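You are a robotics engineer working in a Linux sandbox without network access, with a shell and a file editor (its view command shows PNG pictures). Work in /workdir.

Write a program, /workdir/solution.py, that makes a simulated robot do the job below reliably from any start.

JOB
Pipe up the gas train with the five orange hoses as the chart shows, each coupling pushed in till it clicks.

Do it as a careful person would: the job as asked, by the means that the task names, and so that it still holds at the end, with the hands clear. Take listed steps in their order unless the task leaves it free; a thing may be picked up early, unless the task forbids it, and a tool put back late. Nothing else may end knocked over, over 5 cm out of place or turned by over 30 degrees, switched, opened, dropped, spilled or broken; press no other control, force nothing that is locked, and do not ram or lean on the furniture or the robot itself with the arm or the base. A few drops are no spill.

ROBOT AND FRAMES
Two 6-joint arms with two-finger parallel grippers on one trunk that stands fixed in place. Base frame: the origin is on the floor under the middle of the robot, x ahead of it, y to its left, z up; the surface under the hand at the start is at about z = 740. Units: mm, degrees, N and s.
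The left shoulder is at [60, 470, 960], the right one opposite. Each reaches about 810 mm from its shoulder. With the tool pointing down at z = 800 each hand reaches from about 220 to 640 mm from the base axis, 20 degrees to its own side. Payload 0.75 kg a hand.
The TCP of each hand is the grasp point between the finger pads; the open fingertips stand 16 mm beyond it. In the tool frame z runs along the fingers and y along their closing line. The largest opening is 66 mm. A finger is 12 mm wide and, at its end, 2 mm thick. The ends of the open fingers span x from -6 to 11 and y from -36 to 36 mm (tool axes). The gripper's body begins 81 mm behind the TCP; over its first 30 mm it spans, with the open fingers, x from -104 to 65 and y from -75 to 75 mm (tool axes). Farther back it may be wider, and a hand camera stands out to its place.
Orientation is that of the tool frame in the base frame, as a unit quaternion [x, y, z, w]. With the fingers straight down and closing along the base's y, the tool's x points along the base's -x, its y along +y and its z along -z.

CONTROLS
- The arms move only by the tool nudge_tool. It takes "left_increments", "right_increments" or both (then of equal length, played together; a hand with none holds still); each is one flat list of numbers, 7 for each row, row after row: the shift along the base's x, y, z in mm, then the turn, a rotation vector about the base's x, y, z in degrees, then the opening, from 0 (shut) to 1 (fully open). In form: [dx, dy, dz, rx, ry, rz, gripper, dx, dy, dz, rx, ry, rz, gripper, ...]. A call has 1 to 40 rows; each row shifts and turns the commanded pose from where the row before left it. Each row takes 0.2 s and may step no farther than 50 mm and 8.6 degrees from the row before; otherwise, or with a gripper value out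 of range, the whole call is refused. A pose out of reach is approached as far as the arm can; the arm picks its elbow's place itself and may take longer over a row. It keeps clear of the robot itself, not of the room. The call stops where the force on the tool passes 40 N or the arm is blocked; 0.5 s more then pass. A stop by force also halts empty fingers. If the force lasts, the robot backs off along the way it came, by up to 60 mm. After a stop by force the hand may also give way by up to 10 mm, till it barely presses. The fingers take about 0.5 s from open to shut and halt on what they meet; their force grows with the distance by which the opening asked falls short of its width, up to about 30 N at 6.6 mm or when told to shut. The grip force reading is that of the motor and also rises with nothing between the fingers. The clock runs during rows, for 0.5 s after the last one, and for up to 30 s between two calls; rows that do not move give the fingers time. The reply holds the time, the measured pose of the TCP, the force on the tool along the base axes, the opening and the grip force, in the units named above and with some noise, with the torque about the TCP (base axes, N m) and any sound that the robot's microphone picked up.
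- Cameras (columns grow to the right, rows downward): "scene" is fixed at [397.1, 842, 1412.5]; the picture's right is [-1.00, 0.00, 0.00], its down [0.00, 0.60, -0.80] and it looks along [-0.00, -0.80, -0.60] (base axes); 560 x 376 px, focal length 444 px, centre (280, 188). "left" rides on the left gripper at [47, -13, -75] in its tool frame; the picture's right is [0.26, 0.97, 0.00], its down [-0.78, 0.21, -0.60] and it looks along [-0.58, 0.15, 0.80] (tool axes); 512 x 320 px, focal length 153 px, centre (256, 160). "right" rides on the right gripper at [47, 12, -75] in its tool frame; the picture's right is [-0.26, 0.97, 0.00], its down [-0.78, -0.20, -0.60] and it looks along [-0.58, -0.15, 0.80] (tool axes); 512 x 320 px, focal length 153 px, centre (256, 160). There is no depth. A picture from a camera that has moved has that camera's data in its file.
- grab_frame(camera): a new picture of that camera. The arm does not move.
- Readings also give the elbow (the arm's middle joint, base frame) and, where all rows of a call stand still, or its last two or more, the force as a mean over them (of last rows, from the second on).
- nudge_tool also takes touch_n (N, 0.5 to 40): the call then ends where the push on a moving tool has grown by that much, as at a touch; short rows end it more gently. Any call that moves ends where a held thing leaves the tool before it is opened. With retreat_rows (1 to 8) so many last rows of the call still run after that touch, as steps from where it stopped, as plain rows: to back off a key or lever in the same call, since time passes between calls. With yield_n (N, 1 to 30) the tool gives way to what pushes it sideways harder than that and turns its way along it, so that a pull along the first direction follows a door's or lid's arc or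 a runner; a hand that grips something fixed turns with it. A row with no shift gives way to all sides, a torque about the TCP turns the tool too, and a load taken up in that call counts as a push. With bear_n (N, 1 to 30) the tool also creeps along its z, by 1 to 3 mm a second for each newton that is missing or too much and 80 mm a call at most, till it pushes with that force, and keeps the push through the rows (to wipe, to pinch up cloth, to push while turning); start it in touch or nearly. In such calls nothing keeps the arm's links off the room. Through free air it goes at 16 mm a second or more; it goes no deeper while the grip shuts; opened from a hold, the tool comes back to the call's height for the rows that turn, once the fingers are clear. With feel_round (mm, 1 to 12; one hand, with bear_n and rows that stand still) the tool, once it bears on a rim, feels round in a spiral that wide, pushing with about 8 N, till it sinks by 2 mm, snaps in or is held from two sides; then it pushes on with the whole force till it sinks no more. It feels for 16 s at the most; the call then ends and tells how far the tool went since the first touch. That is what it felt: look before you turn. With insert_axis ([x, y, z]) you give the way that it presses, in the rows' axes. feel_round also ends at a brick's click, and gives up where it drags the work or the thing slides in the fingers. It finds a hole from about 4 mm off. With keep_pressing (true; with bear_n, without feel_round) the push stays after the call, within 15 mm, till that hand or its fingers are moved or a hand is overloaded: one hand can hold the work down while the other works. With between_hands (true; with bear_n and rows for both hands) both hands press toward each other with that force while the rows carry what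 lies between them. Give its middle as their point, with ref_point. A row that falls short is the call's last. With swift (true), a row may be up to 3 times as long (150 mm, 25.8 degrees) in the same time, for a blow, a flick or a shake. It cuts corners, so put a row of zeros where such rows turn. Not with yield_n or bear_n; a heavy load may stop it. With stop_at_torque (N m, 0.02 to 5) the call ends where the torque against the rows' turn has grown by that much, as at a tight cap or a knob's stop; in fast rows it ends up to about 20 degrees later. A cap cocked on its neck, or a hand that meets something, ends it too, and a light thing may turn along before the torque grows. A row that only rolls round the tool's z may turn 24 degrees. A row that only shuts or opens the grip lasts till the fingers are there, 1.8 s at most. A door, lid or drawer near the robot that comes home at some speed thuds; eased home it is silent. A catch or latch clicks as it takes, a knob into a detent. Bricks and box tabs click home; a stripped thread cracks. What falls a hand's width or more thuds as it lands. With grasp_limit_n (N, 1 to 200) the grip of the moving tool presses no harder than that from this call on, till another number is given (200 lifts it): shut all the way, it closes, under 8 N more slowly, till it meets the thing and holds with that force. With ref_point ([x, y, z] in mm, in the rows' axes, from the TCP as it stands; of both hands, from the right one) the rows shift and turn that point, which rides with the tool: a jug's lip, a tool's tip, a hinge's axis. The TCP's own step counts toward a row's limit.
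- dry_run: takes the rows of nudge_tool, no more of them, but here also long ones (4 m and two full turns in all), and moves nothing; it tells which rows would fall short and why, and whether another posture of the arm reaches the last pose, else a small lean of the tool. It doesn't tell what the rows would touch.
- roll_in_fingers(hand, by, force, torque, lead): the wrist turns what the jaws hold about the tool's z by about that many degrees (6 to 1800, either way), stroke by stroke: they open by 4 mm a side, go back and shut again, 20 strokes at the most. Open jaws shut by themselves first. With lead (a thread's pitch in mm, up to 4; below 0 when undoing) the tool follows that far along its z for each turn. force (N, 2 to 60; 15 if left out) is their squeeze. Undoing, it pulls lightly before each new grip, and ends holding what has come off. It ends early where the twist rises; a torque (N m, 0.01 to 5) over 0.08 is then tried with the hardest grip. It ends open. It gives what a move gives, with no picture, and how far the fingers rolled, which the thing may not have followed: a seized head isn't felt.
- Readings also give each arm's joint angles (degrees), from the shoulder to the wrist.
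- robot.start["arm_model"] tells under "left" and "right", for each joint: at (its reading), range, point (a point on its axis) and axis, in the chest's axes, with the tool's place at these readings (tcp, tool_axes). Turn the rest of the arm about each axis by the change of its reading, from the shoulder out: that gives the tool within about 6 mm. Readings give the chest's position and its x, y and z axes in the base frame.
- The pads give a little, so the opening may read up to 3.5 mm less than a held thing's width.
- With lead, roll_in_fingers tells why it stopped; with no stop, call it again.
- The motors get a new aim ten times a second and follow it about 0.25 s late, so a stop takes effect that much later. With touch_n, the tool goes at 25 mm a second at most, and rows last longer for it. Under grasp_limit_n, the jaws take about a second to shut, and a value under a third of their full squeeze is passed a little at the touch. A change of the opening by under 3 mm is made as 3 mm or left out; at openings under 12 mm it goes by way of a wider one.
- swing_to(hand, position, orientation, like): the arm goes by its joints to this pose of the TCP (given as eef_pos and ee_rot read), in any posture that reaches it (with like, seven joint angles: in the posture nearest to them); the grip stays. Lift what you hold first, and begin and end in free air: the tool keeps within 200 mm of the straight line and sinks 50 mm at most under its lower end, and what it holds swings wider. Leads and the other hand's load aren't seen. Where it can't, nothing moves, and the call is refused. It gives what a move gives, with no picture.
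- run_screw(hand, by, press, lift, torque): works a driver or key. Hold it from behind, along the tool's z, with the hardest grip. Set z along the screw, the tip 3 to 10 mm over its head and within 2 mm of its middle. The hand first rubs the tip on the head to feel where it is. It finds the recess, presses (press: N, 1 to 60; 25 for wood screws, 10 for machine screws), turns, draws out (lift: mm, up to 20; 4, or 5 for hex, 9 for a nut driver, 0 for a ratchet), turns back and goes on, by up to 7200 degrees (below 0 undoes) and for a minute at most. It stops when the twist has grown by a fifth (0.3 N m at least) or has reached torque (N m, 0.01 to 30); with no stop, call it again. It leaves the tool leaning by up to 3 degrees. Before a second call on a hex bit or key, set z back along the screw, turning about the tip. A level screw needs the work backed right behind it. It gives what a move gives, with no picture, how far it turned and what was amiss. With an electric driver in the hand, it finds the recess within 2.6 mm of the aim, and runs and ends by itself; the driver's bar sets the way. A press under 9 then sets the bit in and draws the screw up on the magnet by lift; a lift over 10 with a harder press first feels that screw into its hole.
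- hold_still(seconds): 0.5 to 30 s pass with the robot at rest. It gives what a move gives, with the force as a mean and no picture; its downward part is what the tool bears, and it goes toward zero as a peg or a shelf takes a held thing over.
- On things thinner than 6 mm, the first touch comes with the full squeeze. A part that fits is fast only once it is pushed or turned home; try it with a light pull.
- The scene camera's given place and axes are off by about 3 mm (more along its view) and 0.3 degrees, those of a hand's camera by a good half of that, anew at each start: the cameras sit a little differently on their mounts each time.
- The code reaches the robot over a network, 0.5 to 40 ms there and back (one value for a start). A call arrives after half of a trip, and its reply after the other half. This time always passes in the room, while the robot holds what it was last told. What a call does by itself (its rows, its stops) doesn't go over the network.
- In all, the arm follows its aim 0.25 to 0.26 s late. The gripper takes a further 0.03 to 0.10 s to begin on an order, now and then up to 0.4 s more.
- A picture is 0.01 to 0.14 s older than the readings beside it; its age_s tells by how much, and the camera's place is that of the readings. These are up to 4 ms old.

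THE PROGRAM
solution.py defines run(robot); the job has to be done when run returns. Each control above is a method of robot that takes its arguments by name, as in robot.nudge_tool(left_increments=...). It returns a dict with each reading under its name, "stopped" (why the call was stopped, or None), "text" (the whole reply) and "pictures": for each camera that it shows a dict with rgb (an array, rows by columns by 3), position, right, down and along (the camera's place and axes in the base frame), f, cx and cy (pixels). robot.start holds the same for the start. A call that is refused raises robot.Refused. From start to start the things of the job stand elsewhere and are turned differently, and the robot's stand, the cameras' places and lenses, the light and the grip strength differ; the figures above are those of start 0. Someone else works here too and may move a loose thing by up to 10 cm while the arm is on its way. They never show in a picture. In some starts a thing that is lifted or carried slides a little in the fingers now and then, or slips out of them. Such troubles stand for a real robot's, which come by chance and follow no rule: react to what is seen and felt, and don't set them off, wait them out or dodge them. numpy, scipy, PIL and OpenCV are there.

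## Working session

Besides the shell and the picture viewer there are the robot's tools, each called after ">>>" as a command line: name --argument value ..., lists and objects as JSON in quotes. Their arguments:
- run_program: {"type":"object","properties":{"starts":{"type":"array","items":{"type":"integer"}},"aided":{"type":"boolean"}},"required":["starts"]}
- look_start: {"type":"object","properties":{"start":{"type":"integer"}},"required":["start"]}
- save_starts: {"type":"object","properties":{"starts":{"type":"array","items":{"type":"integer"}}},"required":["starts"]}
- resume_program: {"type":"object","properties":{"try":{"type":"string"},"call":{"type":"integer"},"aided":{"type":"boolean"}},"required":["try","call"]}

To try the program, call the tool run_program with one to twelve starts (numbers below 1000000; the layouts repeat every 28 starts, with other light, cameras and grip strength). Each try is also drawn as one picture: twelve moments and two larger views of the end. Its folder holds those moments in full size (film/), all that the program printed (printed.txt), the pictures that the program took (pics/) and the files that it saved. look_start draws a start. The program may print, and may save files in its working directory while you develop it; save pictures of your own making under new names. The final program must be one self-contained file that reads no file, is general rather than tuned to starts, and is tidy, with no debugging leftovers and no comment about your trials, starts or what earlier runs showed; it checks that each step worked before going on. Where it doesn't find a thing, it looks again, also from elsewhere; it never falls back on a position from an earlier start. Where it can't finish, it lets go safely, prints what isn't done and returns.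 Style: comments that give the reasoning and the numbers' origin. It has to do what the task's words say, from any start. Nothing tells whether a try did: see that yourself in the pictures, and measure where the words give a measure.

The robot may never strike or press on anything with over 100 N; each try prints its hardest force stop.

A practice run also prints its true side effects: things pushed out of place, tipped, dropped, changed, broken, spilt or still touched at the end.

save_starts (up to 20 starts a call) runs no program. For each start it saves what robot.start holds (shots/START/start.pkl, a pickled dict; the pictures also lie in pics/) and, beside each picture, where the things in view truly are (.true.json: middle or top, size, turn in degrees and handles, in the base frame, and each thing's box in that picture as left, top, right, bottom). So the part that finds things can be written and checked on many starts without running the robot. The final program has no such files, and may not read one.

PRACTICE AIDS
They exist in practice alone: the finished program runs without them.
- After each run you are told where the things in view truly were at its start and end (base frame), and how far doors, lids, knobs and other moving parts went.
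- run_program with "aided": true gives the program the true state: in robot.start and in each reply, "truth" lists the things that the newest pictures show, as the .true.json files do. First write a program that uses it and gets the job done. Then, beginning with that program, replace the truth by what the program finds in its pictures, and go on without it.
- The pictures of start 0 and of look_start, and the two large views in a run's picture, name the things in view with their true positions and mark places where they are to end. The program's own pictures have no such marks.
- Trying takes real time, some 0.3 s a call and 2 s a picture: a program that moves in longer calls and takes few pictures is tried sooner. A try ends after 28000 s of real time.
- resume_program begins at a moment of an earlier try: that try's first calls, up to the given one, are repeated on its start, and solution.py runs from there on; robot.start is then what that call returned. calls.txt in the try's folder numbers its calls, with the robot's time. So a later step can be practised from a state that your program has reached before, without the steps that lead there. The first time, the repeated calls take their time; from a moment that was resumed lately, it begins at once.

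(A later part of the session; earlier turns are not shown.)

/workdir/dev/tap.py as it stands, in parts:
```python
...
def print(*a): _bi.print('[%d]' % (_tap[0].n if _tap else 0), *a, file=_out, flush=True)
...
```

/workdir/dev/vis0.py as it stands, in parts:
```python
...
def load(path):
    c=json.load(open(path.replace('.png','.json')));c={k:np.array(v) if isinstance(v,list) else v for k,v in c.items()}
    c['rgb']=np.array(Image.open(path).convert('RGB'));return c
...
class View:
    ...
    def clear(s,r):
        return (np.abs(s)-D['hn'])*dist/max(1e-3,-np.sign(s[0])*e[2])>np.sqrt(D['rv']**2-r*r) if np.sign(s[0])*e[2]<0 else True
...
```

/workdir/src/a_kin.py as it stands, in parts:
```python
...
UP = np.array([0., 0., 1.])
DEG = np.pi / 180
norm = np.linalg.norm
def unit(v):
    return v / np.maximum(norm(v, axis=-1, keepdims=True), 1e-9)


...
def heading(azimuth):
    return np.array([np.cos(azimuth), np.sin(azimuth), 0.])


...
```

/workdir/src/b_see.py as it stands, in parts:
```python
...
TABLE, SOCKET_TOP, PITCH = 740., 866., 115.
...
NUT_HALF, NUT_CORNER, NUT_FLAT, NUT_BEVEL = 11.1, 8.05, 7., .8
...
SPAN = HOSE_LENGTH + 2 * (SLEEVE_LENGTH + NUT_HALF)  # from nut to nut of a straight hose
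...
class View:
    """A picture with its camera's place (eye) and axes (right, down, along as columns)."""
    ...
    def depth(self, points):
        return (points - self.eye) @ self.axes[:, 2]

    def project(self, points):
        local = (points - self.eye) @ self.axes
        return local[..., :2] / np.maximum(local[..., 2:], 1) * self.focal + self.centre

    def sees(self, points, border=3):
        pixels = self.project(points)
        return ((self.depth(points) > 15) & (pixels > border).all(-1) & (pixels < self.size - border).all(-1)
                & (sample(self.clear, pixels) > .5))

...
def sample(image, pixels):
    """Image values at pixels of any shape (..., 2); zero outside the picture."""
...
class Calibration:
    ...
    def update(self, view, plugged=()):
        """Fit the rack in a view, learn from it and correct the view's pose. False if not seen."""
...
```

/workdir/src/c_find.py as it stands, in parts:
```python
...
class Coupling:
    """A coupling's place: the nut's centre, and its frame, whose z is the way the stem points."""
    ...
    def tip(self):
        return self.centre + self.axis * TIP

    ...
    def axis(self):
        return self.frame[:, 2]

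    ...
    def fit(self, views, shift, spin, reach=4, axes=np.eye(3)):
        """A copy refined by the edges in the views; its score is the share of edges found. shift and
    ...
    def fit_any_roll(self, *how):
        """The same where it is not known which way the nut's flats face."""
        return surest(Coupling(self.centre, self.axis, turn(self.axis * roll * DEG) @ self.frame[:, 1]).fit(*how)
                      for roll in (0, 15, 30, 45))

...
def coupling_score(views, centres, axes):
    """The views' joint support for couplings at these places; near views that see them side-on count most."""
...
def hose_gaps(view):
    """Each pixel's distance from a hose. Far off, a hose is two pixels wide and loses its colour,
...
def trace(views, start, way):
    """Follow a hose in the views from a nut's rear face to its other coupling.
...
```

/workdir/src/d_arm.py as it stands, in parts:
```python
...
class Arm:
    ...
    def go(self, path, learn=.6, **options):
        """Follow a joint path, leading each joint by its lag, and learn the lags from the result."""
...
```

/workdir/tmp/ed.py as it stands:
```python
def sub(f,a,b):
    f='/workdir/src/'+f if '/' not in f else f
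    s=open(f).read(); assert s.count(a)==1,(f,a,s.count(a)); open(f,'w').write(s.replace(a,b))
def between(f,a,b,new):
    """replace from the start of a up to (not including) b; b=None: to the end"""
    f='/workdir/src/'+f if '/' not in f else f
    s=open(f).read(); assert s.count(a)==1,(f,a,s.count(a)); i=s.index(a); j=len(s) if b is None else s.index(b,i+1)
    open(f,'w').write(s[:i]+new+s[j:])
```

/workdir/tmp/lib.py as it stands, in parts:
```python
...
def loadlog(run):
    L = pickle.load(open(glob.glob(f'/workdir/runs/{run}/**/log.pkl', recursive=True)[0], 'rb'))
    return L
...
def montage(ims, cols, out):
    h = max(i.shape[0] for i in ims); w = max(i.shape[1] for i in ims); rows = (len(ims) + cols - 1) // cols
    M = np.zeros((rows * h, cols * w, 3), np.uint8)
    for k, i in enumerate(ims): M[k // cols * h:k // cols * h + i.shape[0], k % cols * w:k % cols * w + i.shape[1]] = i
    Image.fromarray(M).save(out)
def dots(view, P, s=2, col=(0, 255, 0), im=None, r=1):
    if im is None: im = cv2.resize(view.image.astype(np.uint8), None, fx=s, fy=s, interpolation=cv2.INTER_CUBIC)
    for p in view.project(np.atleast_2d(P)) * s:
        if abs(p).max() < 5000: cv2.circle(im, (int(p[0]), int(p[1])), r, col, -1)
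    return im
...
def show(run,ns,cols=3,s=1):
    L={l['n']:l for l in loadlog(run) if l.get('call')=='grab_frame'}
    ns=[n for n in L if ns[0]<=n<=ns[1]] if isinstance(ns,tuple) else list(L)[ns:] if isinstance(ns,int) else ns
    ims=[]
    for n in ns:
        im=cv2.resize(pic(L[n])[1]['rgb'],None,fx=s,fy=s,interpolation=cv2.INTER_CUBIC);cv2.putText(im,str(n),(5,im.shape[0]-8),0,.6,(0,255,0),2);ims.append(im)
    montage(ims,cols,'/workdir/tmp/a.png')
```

View /workdir/tmp/a.png

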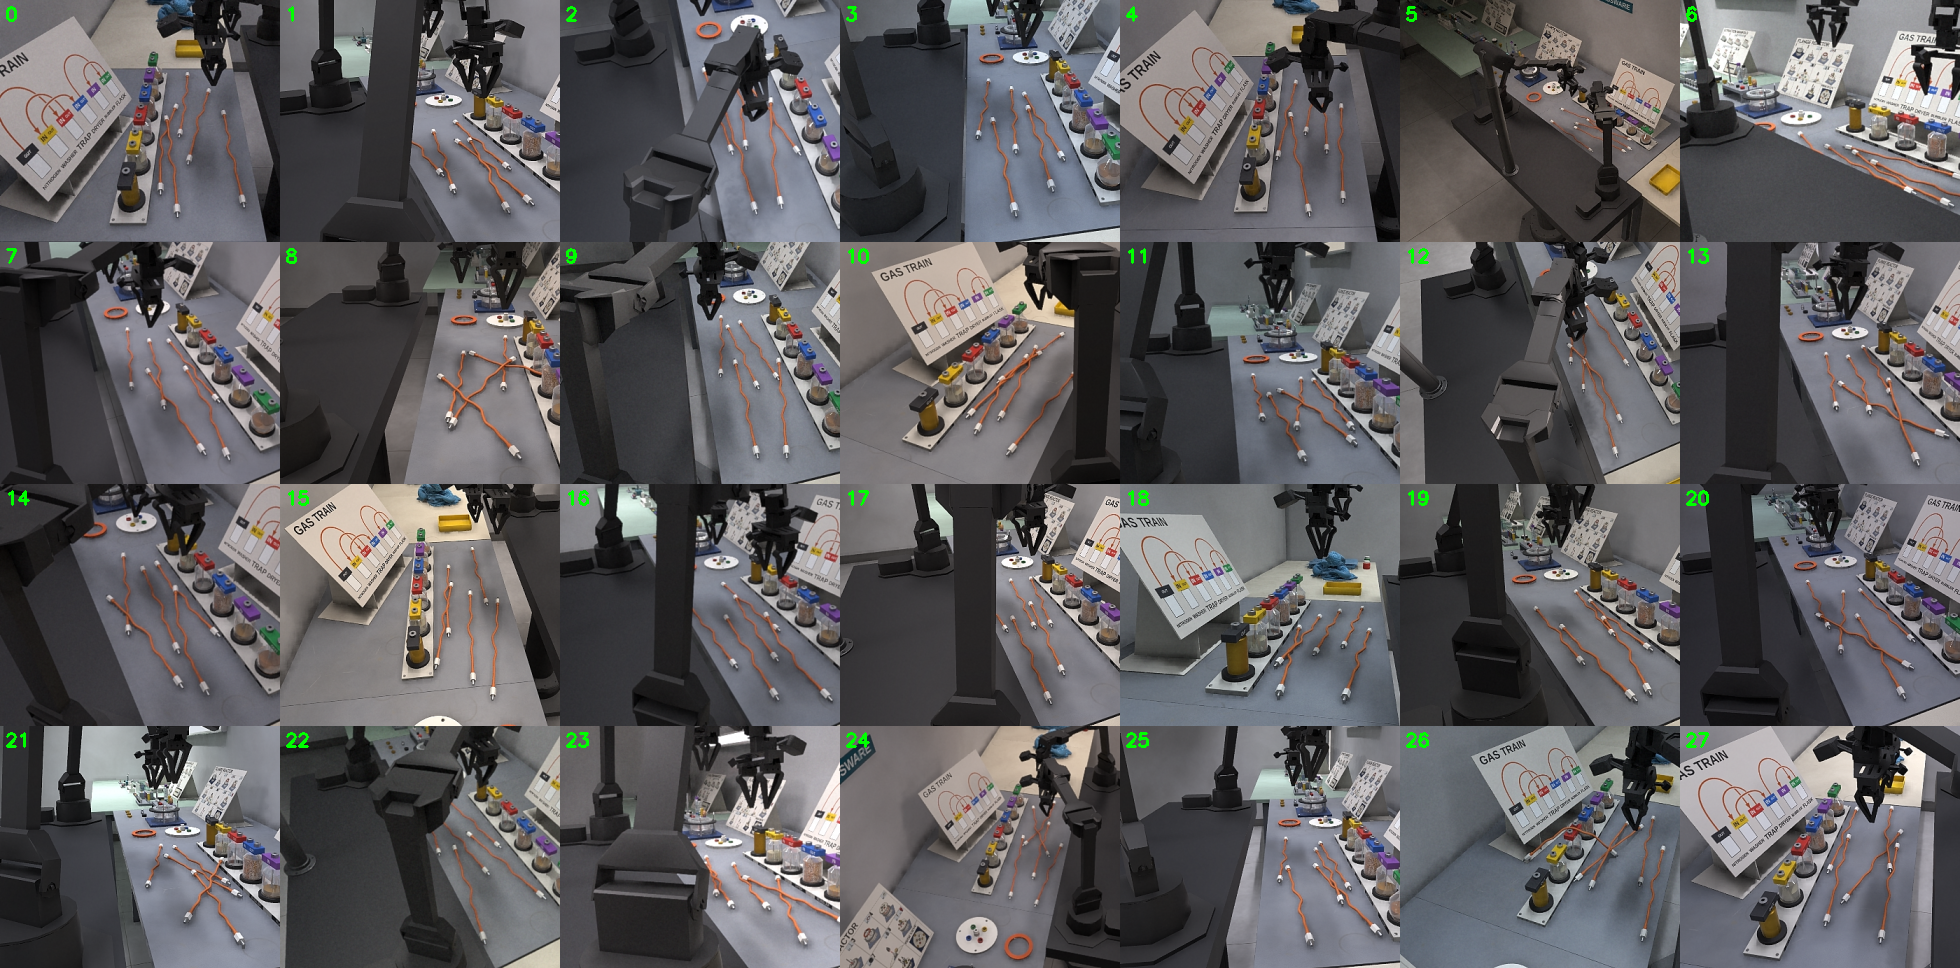

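```bash
cd /workdir; awk -F'[][]' '$2>=95 && $2<=175' runs/023_start3/out.txt | cut -c1-190 | head -70
```

```text
[98]       true held [502.0, -124.0, 893.0] seen-true [-1.1 -1.6  0.5] tilt true 4 seen 0
[98]    held True 0.51 [0.51, 0.36, 0.19, 0.46, 0.43, 0.27, 0.17] [7.8 0.1 9.5] slant 65.2 side 1.0
[98]    sight True [ 0.6 73.  99.2  2.8] miss [-0.1  1.1  3.7] tilt [ 0.3 -0.3] fk-seen [-1.4 -0.1 -0.7]
[102]    spot 3 [0. 0.] poised [0.2 1.4 2.1] landed [-0.7 -0.5 -3.5] [1.2 2.1 5. ]
[103]    spot 5 [0. 0.] poised [0.2 1.4 2.1] landed [-0.8 -0.4 -4.5] [2.5 4.3 8.4]
[104]    push 8 0 [-0.1  0.1 -0.4] [ 1.8  2.1 14.8] 
[105]    push 10 0 [-0.1  0.2 -0.5] [ 3.4  3.3 17.8] 
[106]    push 13 0 [-0.2  0.2 -0.6] [ 3.1  2.6 21.2] 
[107]    push 16 0 [-1.   0.  -2.8] [ 4.2  2.1 23.6] 
[111]    standing 0.40 orange 1.00 gap 7.1
[116]    behind 7.134505712868986 4.2
[117]    push 9 0 [-1.6  1.5 -1.4] [ 0.3  1.5 16. ] 
[118]    push 11 0 [-2.   1.7 -1.8] [-0.8 -0.5 21.7] 
[119]    push 13 0 [-2.   1.5 -4. ] [ 0.3  1.1 22.9] 
[120]    push 15 0 [-2.6  1.9 -4.5] [-2.1 -0.7 27.6] 
[121]    push 17 0 [-3.   2.3 -4.9] [-2.1 -1.1 30.4] 
[122]    push 19 0 [-3.5  2.7 -5.4] [-2.2 -2.1 33.7] 
[123]    push 17 2 [-3.7  2.7 -5.6] [-4.5 -2.  32.5] 
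[124]    push 17 4 [-3.7  2.9 -5.6] [-8.8 -6.4 33.2] 
[125]    push 17 6 [-3.7  3.2 -5.6] [-11.9  -8.5  33.8] 
[126]    push 17 8 [-3.4  3.8 -5.6] [-13.3  -9.5  33.6] 
[127]    push 17 10 [-2.4  5.1 -5.5] [-14.1  -9.7  34.4] 
[131]    standing 0.28 orange 0.01 gap -0.0
[131]       true seat [497.0, -123.0, 884.0] seen-true [ 4.4 -3.7 -6.9] tilt true 23 seen 0
[137]    standing 0.33 orange 0.21 gap 0.1
[137]       true seat [497.0, -123.0, 884.0] seen-true [ 4.5 -3.7 -6.9] tilt true 23 seen 0
[138] Looking again: the coupling has come out of its socket
[150] traced q 0.77 4 [ 493.8 -124.4  884.4] [ 0.4 -0.2 -0.9] dist 184 az -93
[155]    close 2 [([494.2, -124.8, 884.3], [0.38, -0.13, -0.92], 0.53)]
[155]       true end [497.0, -123.0, 884.0] seen-true [-2.8 -1.8  0.3] tilt true 23 seen 24
[155] MOVE DRYER IN right cost 0.8 [ 494.2 -124.8  884.3] [ 0.4 -0.1 -0.9] None [ 59.5  45.7  88.9 -94.8  75.8 133.6]
[157]    refind 0.76 [0.74, 0.68] [ 0.1 -0.1  0. ] [ 0.4 -0.1 -0.9] [ 0.4 -0.1 -0.9]
[157]       true pick [497.0, -123.0, 884.0] seen-true [-2.7 -1.9  0.3] tilt true 23 seen 23
[159]    refind 0.77 [0.81, 0.75] [ 1.2 -0.   0.7] [ 0.4 -0.1 -0.9] [ 0.4 -0.1 -0.9]
[159]       true pick [497.0, -123.0, 884.0] seen-true [-1.5 -1.9  1. ] tilt true 23 seen 24
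[161]    refind 0.77 [0.76, 0.7] [ 0.5 -0.4  0.1] [ 0.4 -0.1 -0.9] [ 0.4 -0.1 -0.9]
[161]       true pick [497.0, -123.0, 884.0] seen-true [-1.  -2.3  1.1] tilt true 23 seen 24
[162]    closed 13.5 [ 8.6 -1.2  8.6] slant 59.5
[164]       true held [457.0, -122.0, 923.0] seen-true [ 0.3 -2.6  1.3] tilt true 28 seen 23
[164]    held False 0.61 [0.6, 0.49, 0.28, 0.52, 0.54, 0.19, 0.17] [ 9.5 -0.3  8.2] slant 60.2 side 0.5
[164]    seat az -10 [ 54.3  33.   91.5 -75.7  54.  112.4] from [ 63.8  38.1  94.5 -91.4  78.9 130.2]
[166]       true held [434.0, -123.0, 915.0] seen-true [ 0.  -2.2 -0.2] tilt true 5 seen 2
[166]    held False 0.52 [0.5, 0.49, 0.22, 0.41, 0.44, 0.26, 0.14] [ 9.5 -0.3  7.9] slant 58.1 side 0.1
[168]       true held [501.0, -124.0, 906.0] seen-true [-0.9 -2.9 -0.5] tilt true 2 seen 0
[168]    held False 0.60 [0.61, 0.32, 0.26, 0.56, 0.44, 0.29, 0.18] [10.  -0.2  7.1] slant 58.3 side -0.1
[168]    sight True [  0.5  89.  125.5   0.8] miss [-1.8  0.1 15.7] tilt [-0.3  0.3] fk-seen [-1.   0.2 -0.3]
[171]       true held [503.0, -124.0, 894.0] seen-true [-1.1 -2.8 -0.7] tilt true 3 seen 0
[171]    held True 0.58 [0.61, 0.41, 0.3, 0.5, 0.49, 0.34, 0.15] [10.  -0.2  7.2] slant 58.3 side -0.1
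[171]    sight True [  0.5  98.  125.7   1.1] miss [0.1 0.4 3.5] tilt [0.2 0.2] fk-seen [-1.2  0.2 -0.5]
[175]    spot 3 [0. 0.] poised [ 0.9 -1.6  0.7] landed [ 1.5 -0.2 -3.5] [1.5 1.1 5. ]
```

```bash
cd /workdir; python - <<'E'
exec(open('/workdir/tmp/lib.py').read())
L=loadlog('023_start6')
l=[l for l in L if l.get('call')=='grab_frame' and l['n']==90][0]
for t in l['r']['truth']:
    if 'hose' in t['name']: print({k:v for k,v in t.items() if k not in('box',)})
E
grep -E "traced|true end" runs/02[23]_start*/out.txt | cut -c6-130 | awk '{$1=$1};1' | grep -A1 traced | grep -v '^--' | paste - - | awk '{print}' | cut -c1-230 | head -12
```

```text
{'name': 'gas hose', 'centre': [431.0, 273.0, 895.0], 'corners': [[364.0, 214.0, 783.0], [364.0, 214.0, 783.0], [504.0, 349.0, 898.0], [503.0, 349.0, 906.0]], 'top_z': 953.0}
{'name': 'hose coupling', 'centre': [504.0, 348.0, 877.0], 'size': [16.0, 14.0, 47.0], 'yaw': 52.0, 'tilt': 2, 'foot_top_z': [853.0, 901.0]}
{'name': 'hose coupling', 'centre': [358.0, 209.0, 763.0], 'size': [16.0, 14.0, 47.0], 'yaw': 42.0, 'tilt': 22, 'foot_top_z': [738.0, 788.0]}
{'name': 'gas hose', 'centre': [338.0, 31.0, 744.0], 'corners': [[321.0, -128.0, 747.0], [321.0, -128.0, 747.0], [366.0, 189.0, 747.0], [366.0, 189.0, 747.0]], 'top_z': 747.0}
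{'name': 'hose coupling', 'centre': [372.0, 209.0, 747.0], 'size': [16.0, 14.0, 47.0], 'yaw': -15.0, 'tilt': 90, 'foot_top_z': [740.0, 754.0]}
{'name': 'hose coupling', 'centre': [320.0, -149.0, 747.0], 'size': [16.0, 14.0, 47.0], 'yaw': 177.0, 'tilt': 90, 'foot_top_z': [740.0, 754.0]}
{'name': 'gas hose', 'centre': [320.0, 127.0, 744.0], 'corners': [[305.0, -32.0, 747.0], [305.0, -32.0, 747.0], [339.0, 286.0, 747.0], [339.0, 286.0, 747.0]], 'top_z': 747.0}
{'name': 'hose coupling', 'centre': [343.0, 308.0, 747.0], 'size': [16.0, 14.0, 47.0], 'yaw': -10.0, 'tilt': 90, 'foot_top_z': [740.0, 754.0]}
{'name': 'hose coupling', 'centre': [304.0, -54.0, 747.0], 'size': [16.0, 14.0, 47.0], 'yaw': 176.0, 'tilt': 90, 'foot_top_z': [740.0, 754.0]}
{'name': 'gas hose', 'centre': [368.0, -63.0, 744.0], 'corners': [[360.0, 97.0, 747.0], [390.0, -221.0, 747.0], [390.0, -221.0, 747.0], [360.0, 97.0, 747.0]], 'top_z': 747.0}
{'name': 'hose coupling', 'centre': [361.0, 119.0, 747.0], 'size': [16.0, 14.0, 47.0], 'yaw': -2.0, 'tilt': 90, 'foot_top_z': [740.0, 754.0]}
{'name': 'hose coupling', 'centre': [396.0, -242.0, 747.0], 'size': [16.0, 14.0, 47.0], 'yaw': -166.0, 'tilt': 90, 'foot_top_z': [740.0, 754.0]}
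{'name': 'gas hose', 'centre': [426.0, 77.0, 744.0], 'corners': [[391.0, 233.0, 747.0], [448.0, -81.0, 747.0], [448.0, -81.0, 747.0], [391.0, 233.0, 747.0]], 'top_z': 747.0}
{'name': 'hose coupling', 'centre': [385.0, 254.0, 747.0], 'size': [16.0, 14.0, 47.0], 'yaw': 16.0, 'tilt': 90, 'foot_top_z': [740.0, 754.0]}
{'name': 'hose coupling', 'centre': [450.0, -103.0, 747.0], 'size': [16.0, 14.0, 47.0], 'yaw': -174.0, 'tilt': 90, 'foot_top_z': [740.0, 754.0]}
022_start0/out.txt:[78] traced q 0.96 4 [437.7 44.7 762.2] [-0.3 -0.2 -0.9] dist 195 az -127	022_start0/out.txt:[82] true end [439.0, 53.0, 763.0] seen-true [-1.6 -7.6 -1.1] tilt true 21 seen 21
022_start0/out.txt:[276] traced q 0.95 4 [465.8 63.4 761.6] [-0.2 0.3 -0.9] dist 204 az 114	022_start0/out.txt:[280] true end [469.0, 72.0, 763.0] seen-true [-3.4 -8.4 -1.1] tilt true 22 seen 21
022_start0/out.txt:[561] traced q 0.97 4 [463.5 160. 762.5] [-0.3 -0.2 -0.9] dist 200 az -118	022_start0/out.txt:[567] true end [465.0, 168.0, 763.0] seen-true [-1.5 -8. -0.5] tilt true 21 seen 20
022_start0/out.txt:[574] traced q 0.94 9 [463.5 160.1 762.5] [-0.3 -0.2 -0.9] dist 200 az -118	022_start0/out.txt:[580] true end [465.0, 168.0, 763.0] seen-true [-1.7 -7.8 -0.3] tilt true 21 seen 20
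022_start0/out.txt:[881] traced q 0.94 4 [470.4 139.7 762.7] [-0.1 -0. -1. ] dist 187 az 115	022_start0/out.txt:[885] true end [472.0, 148.0, 764.0] seen-true [-1.9 -8.5 -0.4] tilt true 4 seen 5
022_start0/out.txt:[894] traced q 0.91 4 [470.1 139.8 763. ] [-0. -0. -1.] dist 187 az 115	022_start0/out.txt:[901] true end [472.0, 148.0, 764.0] seen-true [-2.1 -8.2 -0.5] tilt true 4 seen 4
022_start0/out.txt:[912] traced q 0.91 4 [470.4 139.7 763.2] [-0.1 -0. -1. ] dist 187 az 115	022_start0/out.txt:[919] true end [472.0, 148.0, 764.0] seen-true [-2.2 -5.6 -0.4] tilt true 4 seen 8
022_start0/out.txt:[930] traced q 0.97 4 [467.1 135.7 763.8] [-0.2 -0.2 -0.9] dist 184 az 117	022_start0/out.txt:[937] true end [472.0, 148.0, 764.0] seen-true [-3.8 -9.3 -0.3] tilt true 4 seen 10
022_start0/out.txt:[948] traced q 0.93 4 [470.2 139.5 763.2] [-0.1 -0. -1. ] dist 187 az 115	022_start0/out.txt:[955] true end [472.0, 148.0, 764.0] seen-true [-2.3 -8.1 -0.6] tilt true 4 seen 4
022_start1/out.txt:[65] traced q 0.94 4 [404.9 281.7 761.8] [-0.3 0.2 -0.9] dist 198 az 136	022_start1/out.txt:[71] true end [413.0, 277.0, 763.0] seen-true [-9.3 3.7 -0.7] tilt true 21 seen 20
022_start1/out.txt:[183] traced q 0.86 4 [418.8 194.9 762.3] [-0.2 0.3 -0.9] dist 211 az 128	022_start1/out.txt:[190] true end [426.0, 191.0, 763.0] seen-true [-8.6 4.6 0.2] tilt true 23 seen 26
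022_start1/out.txt:[339] traced q 0.87 4 [437.7 66.9 762.4] [-0.1 0.4 -0.9] dist 208 az 123	022_start1/out.txt:[343] true end [444.0, 63.0, 763.0] seen-true [-7.9 3.1 0.6] tilt true 22 seen 22
```

```bash
cd /workdir; cat >> tmp/lib.py <<'E'
def packed_views(run):
    """light records of the views of a run"""
    V=[]
    for l in loadlog(run):
        if l.get('call')=='grab_frame':
            c,p=next(iter(l['r']['pictures'].items()));V.append(dict(p=p,n=l['n'],cam=c,truth=l['r'].get('truth'),notes=[],rack=None,before=l['before']))
        elif l.get('note')=='view': V[-1].update(eye=l['eye'],axes=l['axes'],pinned=l['pinned'],clear=np.packbits(l['clear']),rack=l['rack'])
        elif 'note' in l and V: V[-1]['notes'].append(l)
    return V
def unpack(d):
    p=dict(d['p']);p['rgb']=cv2.imdecode(p['png'],1);v=View(p);v.n,v.cam,v.truth,v.rack=d['n'],d['cam'],d['truth'],d['rack']
    if 'eye' in d: v.eye,v.axes,v.pinned=d['eye'],d['axes'],d['pinned'];v.clear=np.unpackbits(d['clear'])[:v.clear.size].reshape(v.clear.shape).astype(np.float32)
    return v
def true_hoses(truths):
    H={}
    for T in truths:
        cur=None
        for t in T or []:
            if t['name']=='gas hose':
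                cur=next((h for h in H.values() if norm(np.array(h['centre'])-t['centre'])<6),None)
                if cur is None: cur=H[len(H)]=dict(t,ends=[])
            elif t['name']=='hose coupling' and cur is not None:
                if min(norm(np.array(c)-t['centre']) for c in cur['corners'])<45 and not any(norm(np.array(e['centre'])-t['centre'])<8 for e in cur['ends']): cur['ends'].append(t)
    return list(H.values())
E
cat > tmp/mkds.py <<'E'
exec(open('/workdir/tmp/lib.py').read())
import re
cases=[]
for d in sorted(glob.glob('/workdir/runs/0[2-9]*_start*')):
    run=os.path.basename(d)
    if run<'022' or not os.path.exists(d+'/log.pkl'): continue
    V=packed_views(run);txt=open(d+'/out.txt').read()
    closes=[(int(a),int(b)) for a,b in re.findall(r'\[(\d+)\]    close (\d)',txt)]
    for k,v in enumerate(V):
        for nt in v['notes']:
            if nt['note']!='traced': continue
            far=V[k+1-nt['count']:k+1];nc=next((b for a,b in closes if a>=v['n']),0);near=V[k+1:k+1+nc]
            H=true_hoses([x['truth'] for x in far+near]);top=nt['top']
            hs=[(norm(np.array(e['centre'])-top-UP*11),h,e) for h in H for e in h['ends']]
            dist,h,e=min(hs,key=lambda x:x[0])
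            off=np.array(e['centre'])-top-UP*NUT_HALF;off[2]=0
            o=[x for x in h['ends'] if x is not e]
            if dist>25: print('no anchor',run,v['n']);continue
            if o: end=np.array(o[0]['centre'])-off;tilt=o[0]['tilt']
            else: end=min((np.array(c) for c in h['corners']),key=lambda c:c[2])-off;tilt=None
            others=[np.array(x['centre'])-off for hh in H if hh is not h for x in hh['ends']]
            for x in far+near: x.pop('before',None)
            cases.append(dict(run=run,n=v['n'],top=top,far=far,near=near,end=end,tilt=tilt,mid=np.array(h['centre'])-off,top_z=h['top_z'],others=others,curve=nt['curve']))
pickle.dump(cases,open('/workdir/tmp/ds.pkl','wb'))
print(len(cases))
for c in cases:
    err=norm(c['curve'][-1]-c['end'])
    if c['tilt'] is None or c['tilt']>35 or err>22: print(c['run'],c['n'],len(c['far']),len(c['near']),'end',c['end'].round(),'tilt',c['tilt'],'dist %.0f'%norm((c['end']-c['top'])[:2]),'topz',c['top_z'],'err %.0f'%err,'len',len(c['curve']))
T=np.array([c['tilt'] for c in cases if c['tilt'] is not None]);print(np.percentile(T,[0,10,50,90,100]))
print(np.bincount([len(c['curve']) for c in cases if norm(c['curve'][-1]-c['end'])<22]))
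E
python tmp/mkds.py; ls -la tmp/ds.pkl
```

```text
125
022_start3 933 4 0 end [ 452. -171.  763.] tilt 16 dist 191 topz 948.0 err 254 len 38
023_start10 76 4 2 end [446. 144. 747.] tilt 90 dist 185 topz 935.0 err 32 len 38
023_start10 91 9 2 end [446. 144. 747.] tilt 90 dist 185 topz 935.0 err 18 len 38
023_start10 109 4 2 end [446. 144. 747.] tilt 90 dist 185 topz 935.0 err 37 len 38
023_start10 119 9 2 end [446. 144. 747.] tilt 90 dist 185 topz 935.0 err 26 len 38
023_start10 137 4 2 end [445. 144. 747.] tilt 90 dist 185 topz 935.0 err 40 len 38
023_start10 151 9 2 end [445. 144. 747.] tilt 90 dist 185 topz 935.0 err 35 len 38
023_start10 169 4 2 end [445. 144. 747.] tilt 90 dist 185 topz 935.0 err 29 len 37
023_start10 179 9 2 end [445. 144. 747.] tilt 90 dist 185 topz 935.0 err 20 len 38
023_start10 197 4 2 end [445. 144. 747.] tilt 90 dist 185 topz 935.0 err 39 len 38
023_start10 207 9 2 end [445. 144. 747.] tilt 90 dist 185 topz 935.0 err 27 len 38
023_start10 225 4 2 end [445. 144. 747.] tilt 90 dist 185 topz 935.0 err 34 len 38
023_start10 240 9 2 end [445. 144. 747.] tilt 90 dist 185 topz 935.0 err 21 len 38
023_start2 516 4 0 end [442. -38. 763.] tilt 22 dist 199 topz 953.0 err 299 len 37
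023_start6 90 4 2 end [361. 206. 763.] tilt 22 dist 202 topz 953.0 err 40 len 38
023_start6 109 4 2 end [359. 207. 763.] tilt 22 dist 202 topz 953.0 err 39 len 37
[ 4.  9. 21. 26. 90.]
[ 0  0  0  0  0  0  0  0  0  0  0  0  0  0  0  0  0  0  0  0  0  0  0  0  0  0  0  0  0  0  0  0  0  0  0 74 34  1  3]
-rw-r--r-- 1 agent agent 207615292 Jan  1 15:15 tmp/ds.pkl
```

```bash
cd /workdir; cp -r src bak_023b 2>/dev/null; python - <<'E'
exec(open('/workdir/tmp/ed.py').read())
between('c_find.py','def trace(views, start, way):',None,'''def trace(views, start, way):
    """Follow a hose in the views from a nut's rear face to its loose coupling.

    A beam search lays smooth curves of the hose's length, 10 mm at a time, and keeps those that run
    on orange in most views. Returns the curve, the coupling and how well the views bear them out.
    """
    step, beam = 10., 500
    gaps = [hose_gaps(view) for view in views]
    bends = np.array([[0., 0.]] + [heading(k * 2 * np.pi / count)[:2] * size
                                   for size, count in ((.12, 6), (.27, 10), (.5, 12)) for k in range(count)])

    def misfit(points):
        """0 on the hose and 1 well off it, over the views; what a view can't see counts half."""
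        return np.mean([np.where(view.sees(points), np.minimum(
            sample(gap, view.project(points)) * view.depth(points) / view.focal / 5, 1), .5)
            for view, gap in zip(views, gaps)], 0)

    length = SPAN - 2 * NUT_HALF
    curves, ways, costs, best = np.array([[start, start + way * step]]), np.array([way]), np.zeros(1), (np.inf,)
    for count in range(2, int((length + 30) / step)):
        side = unit(np.cross(ways, [.36, .48, .8]))
        onward = unit(ways[:, None] + bends[:, :1] * side[:, None] + bends[:, 1:] * np.cross(ways, side)[:, None])
        points = curves[:, -1:] + step * onward
        total = costs[:, None] + misfit(points) + .9 * (bends**2).sum(1) + np.maximum(TABLE + 2 - points[..., 2], 0) / 3
        # Over its last third a loose end hangs below the sockets, where the finished hoses do not go.
        total += np.maximum(points[..., 2] - SOCKET_TOP - (length - count * step) * .7, 0) / 30
        points, onward, total = points.reshape(-1, 3), onward.reshape(-1, 3), total.ravel()
        order = np.argsort(total)[:beam * 8]
        cells = np.c_[points[order] / 4, onward[order] * 4].round()  # alike curves would crowd out the rest
        order = order[np.sort(np.unique(cells, axis=0, return_index=True)[1])[:beam]]
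        curves = np.concatenate([curves[order // len(bends)], points[order, None]], 1)
        ways, costs = onward[order], total[order]
        for past in (-3, 0, 3) if count * step > length - 20 else ():
            centres = curves[:, -1] + ways * (NUT_HALF + past)
            merit = costs / count - .4 * coupling_score(views, centres, ways) + .15 * ((count * step + past - length) / 20)**2
            k = merit.argmin()
            best = min(best, (merit[k], curves[k], Coupling(centres[k], ways[k])), key=lambda b: b[0])
    return best[1], best[2].fit(views, 3, 8), 1 - misfit(best[1]).mean()
''')
E
cat > tmp/t14.py <<'E'
exec(open('/workdir/tmp/lib.py').read())
C=pickle.load(open('/workdir/tmp/ds.pkl','rb'))
R=[]
for i,c in enumerate(C):
    if i%2!=int(sys.argv[1]): continue
    far=[unpack(d) for d in c['far']];near=[unpack(d) for d in c['near']];top=c['top'];t=time.time()
    cur,g,q=trace(far,top+UP*2*NUT_HALF,UP);t=time.time()-t
    row=dict(i=i,run=c['run'],n=c['n'],tilt=c['tilt'],e0=g.centre-c['end'],q=q,len=len(cur),z=g.centre[2],az=g.axis[2],s0=g.score,t=t,nn=len(near))
    if near and norm(g.centre-c['curve'][-1])<30:
        cur,g2,q2=trace(far+near,top+UP*2*NUT_HALF,UP)
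        f=g2.fit_any_roll(near,2,6,6)
        row.update(e1=g2.centre-c['end'],q2=q2,e2=f.centre-c['end'],s2=f.score,cs=coupling_score(near,f.centre,f.axis),dt=np.arccos(abs(f.axis[2]))/DEG-(c['tilt'] or 0),z2=f.centre[2],tip=f.tip[2])
    R.append(row)
pickle.dump(R,open('/workdir/tmp/r%s.pkl'%sys.argv[1],'wb'))
E
(OMP_NUM_THREADS=1 python tmp/t14.py 0 & OMP_NUM_THREADS=1 python tmp/t14.py 1; wait) 2>&1 | tail
cat > tmp/t15.py <<'E'
exec(open('/workdir/tmp/lib.py').read())
R=sorted(pickle.load(open('/workdir/tmp/r0.pkl','rb'))+pickle.load(open('/workdir/tmp/r1.pkl','rb')),key=lambda r:r['i'])
good=[r for r in R if r['tilt']<40 and 'e2' in r]
for k in('e0','e1','e2'): print(k,np.percentile([norm(r[k]) for r in good],[50,90,99,100]))
for k in('q','q2','s0','s2','cs','dt','z2','tip','len','t'): print(k,np.percentile([r[k] for r in good],[0,2,10,50,90,100]))
for r in R:
    if r['tilt']>40 or 'e2' not in r or norm(r['e0'])>7 or norm(r['e2'])>5 or r['s2']<.4: print(' '.join('%s=%s'%(k,np.round(v,2) if not isinstance(v,str) else v) for k,v in r.items() if k not in('t',)))
E
python tmp/t15.py
```

```text
e0 [2.27 4.06 5.84 6.34]
e1 [2.16 4.22 5.61 6.75]
e2 [2.16 3.96 5.02 5.2 ]
q [0.57 0.7  0.78 0.91 0.96 0.99]
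q2 [0.62 0.73 0.8  0.89 0.94 0.96]
s0 [0.34 0.37 0.46 0.61 0.72 0.78]
s2 [0.35 0.41 0.53 0.67 0.75 0.8 ]
cs [0.27 0.33 0.39 0.59 0.77 0.86]
dt [-2.86 -1.75 -1.36 -0.23  0.5   8.49]
z2 [760.93 761.27 761.76 762.43 763.51 770.12]
tip [738.57 738.92 739.44 739.96 741.07 748.14]
len [35. 35. 35. 35. 36. 36.]
t [0.46 0.48 0.51 0.6  0.98 1.19]
i=25 run=022_start3 n=933 tilt=16 e0=[130.02  44.9   76.62] q=0.5 len=35 z=839.62 az=-0.96 s0=0.24 nn=0
i=26 run=022_start3 n=940 tilt=16 e0=[-0.23 -0.61 -0.23] q=0.57 len=35 z=762.77 az=-0.96 s0=0.48 nn=2 e1=[ 1.61 -3.12 -1.56] q2=0.62 e2=[-0.23 -2.96 -0.88] s2=0.37 cs=0.7 dt=0.8 z2=762.12 tip=739.33
i=36 run=022_start5 n=518 tilt=21 e0=[-2.86 -0.91  0.3 ] q=0.93 len=35 z=763.3 az=-0.86 s0=0.51 nn=2 e1=[-4.58  1.   -0.59] q2=0.9 e2=[-5.05  1.06 -0.63] s2=0.42 cs=0.62 dt=5.92 z2=762.37 tip=741.15
i=46 run=023_start10 n=76 tilt=90 e0=[6.13 1.62 4.33] q=0.97 len=35 z=751.33 az=0.03 s0=0.45 nn=2
i=47 run=023_start10 n=91 tilt=90 e0=[ 2.96 -0.31  8.42] q=0.83 len=35 z=755.42 az=0.25 s0=0.37 nn=2 e1=[-3.96 -2.95 16.44] q2=0.82 e2=[-3.61 -4.33 17.08] s2=0.25 cs=0.11 dt=-34.87 z2=764.08 tip=777.69
i=48 run=023_start10 n=109 tilt=90 e0=[7.19 0.4  2.96] q=0.98 len=34 z=749.96 az=-0.03 s0=0.44 nn=2
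i=49 run=023_start10 n=119 tilt=90 e0=[ 2.46 -0.18 11.22] q=0.83 len=35 z=758.22 az=0.35 s0=0.34 nn=2 e1=[-33.85  -2.26   2.29] q2=0.81 e2=[-35.25  -2.67   5.02] s2=0.25 cs=0.0 dt=-13.03 z2=752.02 tip=746.66
i=50 run=023_start10 n=137 tilt=90 e0=[-14.47   2.55 -14.36] q=0.98 len=35 z=732.64 az=-0.19 s0=0.21 nn=2
i=51 run=023_start10 n=151 tilt=90 e0=[-35.92   1.34   2.65] q=0.85 len=35 z=749.65 az=-0.33 s0=0.24 nn=2 e1=[-17.02  -2.06  -9.62] q2=0.83 e2=[-14.33  -3.26 -10.37] s2=0.2 cs=0.07 dt=-14.91 z2=736.63 tip=730.5
i=52 run=023_start10 n=169 tilt=90 e0=[ 3.15 -2.97  7.56] q=0.98 len=35 z=754.56 az=0.22 s0=0.42 nn=2
i=53 run=023_start10 n=179 tilt=90 e0=[ 3.07  2.26 10.41] q=0.84 len=35 z=757.41 az=0.5 s0=0.38 nn=2 e1=[-19.95   0.48  -9.78] q2=0.81 e2=[-18.83  -0.43  -6.26] s2=0.18 cs=0.0 dt=-27.5 z2=740.74 tip=729.75
i=54 run=023_start10 n=197 tilt=90 e0=[-19.7   -2.35  -7.78] q=0.98 len=35 z=739.22 az=-0.16 s0=0.24 nn=2 e1=[-18.53  -2.8   -9.49] q2=0.9 e2=[-19.17  -3.29  -8.07] s2=0.18 cs=0.04 dt=-26.13 z2=738.93 tip=728.45
i=55 run=023_start10 n=207 tilt=90 e0=[-19.18   0.17  -7.98] q=0.84 len=35 z=739.02 az=-0.3 s0=0.17 nn=2 e1=[4.69 0.98 7.73] q2=0.82 e2=[5.33 0.44 7.39] s2=0.26 cs=0.0 dt=-15.53 z2=754.39 tip=760.76
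i=56 run=023_start10 n=225 tilt=90 e0=[6.68 0.33 4.16] q=0.95 len=35 z=751.16 az=0.21 s0=0.43 nn=2
i=57 run=023_start10 n=240 tilt=90 e0=[5.47 1.52 7.  ] q=0.84 len=35 z=754.0 az=0.16 s0=0.38 nn=2 e1=[ 5.65 -3.84 10.91] q2=0.81 e2=[ 4.49 -5.27 13.32] s2=0.25 cs=0.17 dt=-32.37 z2=760.32 tip=773.06
i=59 run=023_start11 n=166 tilt=20 e0=[-2.69 -1.15 -0.83] q=0.84 len=36 z=762.17 az=-0.92 s0=0.39 nn=2 e1=[-4.12 -2.36 -1.77] q2=0.81 e2=[-3.78 -2.59 -2.07] s2=0.54 cs=0.63 dt=0.17 z2=760.93 tip=738.59
i=84 run=023_start14 n=221 tilt=20 e0=[-2.98  3.09  2.55] q=0.68 len=35 z=765.55 az=-0.81 s0=0.34 nn=2 e1=[-0.46  4.7   1.1 ] q2=0.7 e2=[0.41 3.92 0.58] s2=0.35 cs=0.72 dt=8.49 z2=763.58 tip=742.66
i=94 run=023_start2 n=516 tilt=22 e0=[198.24  43.9   52.81] q=0.66 len=35 z=815.81 az=-0.75 s0=0.26 nn=0
i=97 run=023_start3 n=150 tilt=23 e0=[ 33.18 102.24 -42.07] q=0.69 len=34 z=841.93 az=-0.8 s0=0.42 nn=2
i=102 run=023_start6 n=90 tilt=22 e0=[-2.26  1.99 -1.39] q=0.95 len=35 z=761.61 az=-0.94 s0=0.64 nn=2
i=103 run=023_start6 n=109 tilt=22 e0=[-1.74  1.99 -0.99] q=0.97 len=35 z=762.01 az=-0.94 s0=0.62 nn=2
```

```bash
cd /workdir; cat > tmp/t16.py <<'E'
exec(open('/workdir/tmp/lib.py').read())
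C=pickle.load(open('/workdir/tmp/ds.pkl','rb'))
ims=[]
for i in map(int,sys.argv[1:]):
    c=C[i];far=[unpack(d) for d in c['far']];cur,g,q=trace(far,c['top']+UP*2*NUT_HALF,UP)
    for v in far[:4]:
        im=dots(v,cur,1);dots(v,[c['end'],c['mid']],1,(255,0,255),im,3);ims.append(im)
montage(ims,4 if len(ims)>4 else 2,'/workdir/tmp/a.png')
E
python tmp/t16.py 25 94
```

```text
(no output)
```

View /workdir/tmp/a.png

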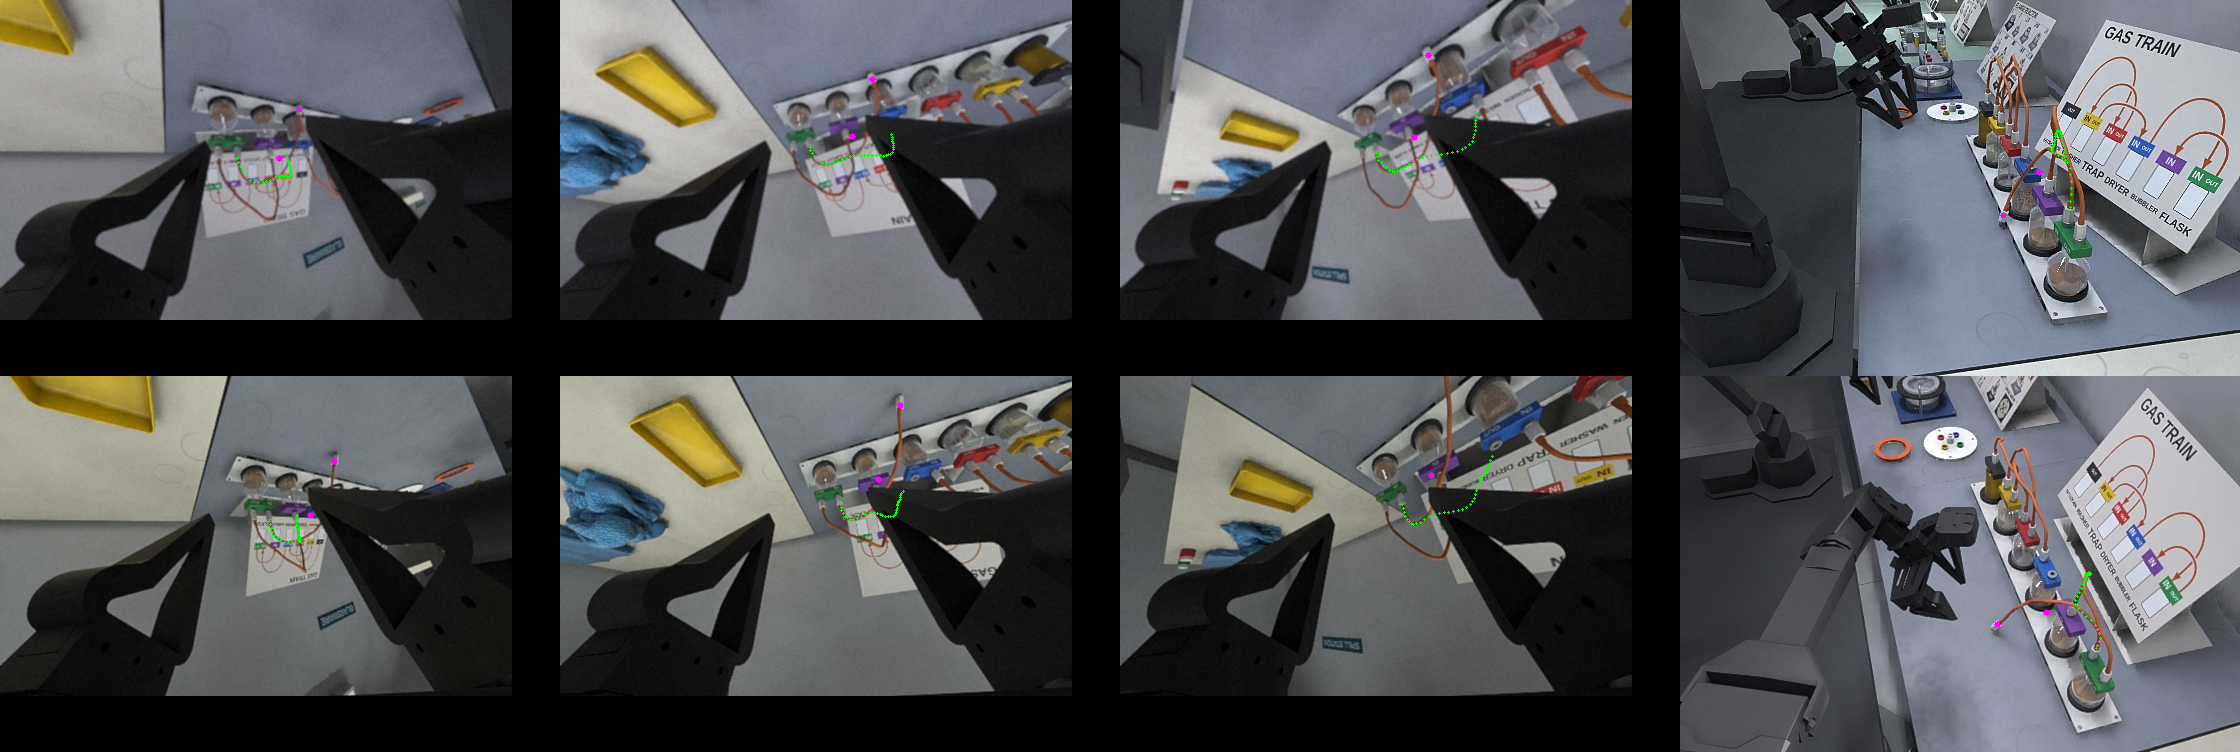

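```bash
cd /workdir; cat > tmp/t17.py <<'E'
exec(open('/workdir/tmp/lib.py').read())
# top-view plots of the true hoses (ends + middle) at each survey, with the hand's path till the next one
run=sys.argv[1];L=loadlog(run);txt=open(f'/workdir/runs/{run}/out.txt').read()
import re
V=packed_views(run)
for n in [int(a) for a in re.findall(r'\[(\d+)\] (?:found|traced)',txt)][:int(sys.argv[2])]:
    H=true_hoses([v['truth'] for v in V if v['n']<=n][-4:])
    print(n,[l for l in txt.splitlines() if l.startswith('[%d] MOVE'%n)][:1])
    for h in H:
        if min([e['centre'][2] for e in h['ends']]+[999])<860: print('    ',[np.int32(e['centre']).tolist() for e in h['ends']],'mid',np.int32(h['centre']).tolist(),'top',h['top_z'])
E
python tmp/t17.py 023_start13 5 | cut -c1-200; python - <<'E'
exec(open('/workdir/tmp/lib.py').read())
V=packed_views('023_start13');print([(v['n'],v['cam']) for v in V[:50]])
E
```

```text
28 ['[28] MOVE WASHER IN left cost 2.5 [361.   -2.5 748.6] [-0.3 -1.  -0.1] 138 [ -49.7   47.3   78.7  -29.5   43.8 -104.2]']
     [[346, 408, 747], [283, 50, 747]] mid [316, 229, 744] top 747.0
     [[332, 164, 747], [481, -165, 747]] mid [395, -6, 747] top 756.0
     [[417, 355, 747], [360, -2, 748]] mid [397, 175, 745] top 750.0
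     [[477, 129, 749], [385, -221, 747]] mid [426, -45, 753] top 761.0
     [[501, 426, 747], [452, 67, 747]] mid [478, 246, 744] top 747.0
65 []
     [[346, 408, 747], [283, 50, 747]] mid [316, 229, 744] top 747.0
     [[332, 164, 747], [481, -165, 747]] mid [395, -6, 747] top 755.0
     [[448, 428, 763], [555, 255, 877]] mid [504, 349, 895] top 950.0
     [[476, 129, 749], [385, -221, 748]] mid [426, -45, 754] top 761.0
     [[501, 426, 747], [452, 67, 747]] mid [478, 246, 744] top 747.0
129 ['[129] MOVE WASHER OUT left cost 3.3 [283.4  49.5 751.5] [-0.2 -1.  -0.1] 138 [-52.9  34.  106.8 -44.2  29.  -92.6]']
     [[346, 408, 747], [283, 50, 747]] mid [316, 229, 744] top 747.0
     [[332, 164, 747], [481, -165, 747]] mid [395, -6, 747] top 755.0
     [[476, 129, 749], [385, -221, 748]] mid [426, -45, 754] top 761.0
     [[501, 426, 747], [452, 67, 747]] mid [478, 246, 744] top 747.0
168 []
     [[419, 357, 763], [555, 210, 877]] mid [488, 291, 895] top 951.0
     [[332, 164, 747], [481, -165, 747]] mid [395, -6, 747] top 755.0
     [[476, 129, 749], [385, -221, 748]] mid [426, -45, 754] top 761.0
     [[501, 426, 747], [452, 67, 747]] mid [478, 246, 744] top 747.0
226 ['[226] MOVE FLASK IN right cost 3.7 [ 480.9 -169.2  746.9] [ 0.6 -0.8 -0.1] 138 [ 46.3  51.7  70.6 -28.4  65.7 -65.7]']
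     [[332, 164, 747], [481, -165, 747]] mid [395, -6, 747] top 755.0
     [[476, 129, 749], [385, -221, 748]] mid [426, -45, 754] top 761.0
     [[501, 426, 747], [452, 67, 747]] mid [478, 246, 744] top 747.0
[(2, 'left'), (4, 'right'), (5, 'scene'), (8, 'left'), (10, 'left'), (12, 'left'), (15, 'right'), (17, 'right'), (19, 'right'), (21, 'right'), (23, 'right'), (26, 'left'), (28, 'left'), (30, 'left'), (32, 'left'), (34, 'left'), (37, 'left'), (40, 'left'), (42, 'left'), (46, 'left'), (57, 'left'), (60, 'left'), (62, 'left'), (64, 'left'), (65, 'scene'), (70, 'left'), (72, 'left'), (74, 'left'), (76, 'left'), (78, 'left'), (81, 'left'), (83, 'left'), (85, 'left'), (88, 'left'), (101, 'left'), (117, 'left'), (122, 'left'), (124, 'left'), (127, 'right'), (129, 'right'), (132, 'left'), (134, 'left'), (137, 'left'), (140, 'left'), (143, 'left'), (145, 'left'), (149, 'left'), (160, 'left'), (163, 'left'), (165, 'left')]
```

```bash
cd /workdir; python tmp/t17.py 023_start13 8 | cut -c1-200 | tail -12;  python - <<'E'
exec(open('/workdir/tmp/lib.py').read())
V=packed_views('023_start13');ns=[v['n'] for v in V if 215<v['n']<275];print([(v['n'],v['cam']) for v in V if 215<v['n']<275])
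show('023_start13',[n for n in ns if n>=224][:12],4)
E
```

```text
     [[476, 129, 749], [385, -221, 748]] mid [426, -45, 754] top 761.0
     [[501, 426, 747], [452, 67, 747]] mid [478, 246, 744] top 747.0
265 []
     [[506, -10, 763], [555, -206, 877]] mid [540, -103, 894] top 950.0
     [[450, 114, 753], [138, 50, 651]] mid [279, 80, 741] top 765.0
     [[502, 426, 747], [425, 72, 747]] mid [469, 248, 744] top 747.0
314 ['[314] MOVE NITROGEN OUT left cost 3.4 [422.   71.1 753.5] [-0.2 -1.  -0.1] 138 [-37.9  45.   83.4 -35.5  45.8 -90. ]']
     [[450, 114, 753]] mid [279, 80, 741] top 765.0
     [[502, 426, 747], [425, 72, 747]] mid [469, 248, 744] top 747.0
332 ['[332] MOVE NITROGEN OUT left cost 5.7 [418.2  68.1 753.2] [-0.2 -1.  -0. ] 138 [-37.9  45.   84.2 -38.1  45.3 -87.6]']
     [[446, 110, 752]] mid [275, 80, 738] top 765.0
     [[502, 422, 747], [420, 68, 747]] mid [464, 245, 744] top 747.0
[(216, 'left'), (219, 'left'), (221, 'left'), (224, 'right'), (226, 'right'), (228, 'right'), (230, 'right'), (232, 'right'), (235, 'right'), (238, 'right'), (240, 'right'), (243, 'right'), (257, 'right'), (260, 'right'), (262, 'right'), (264, 'right'), (265, 'scene'), (267, 'right'), (272, 'left')]
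```

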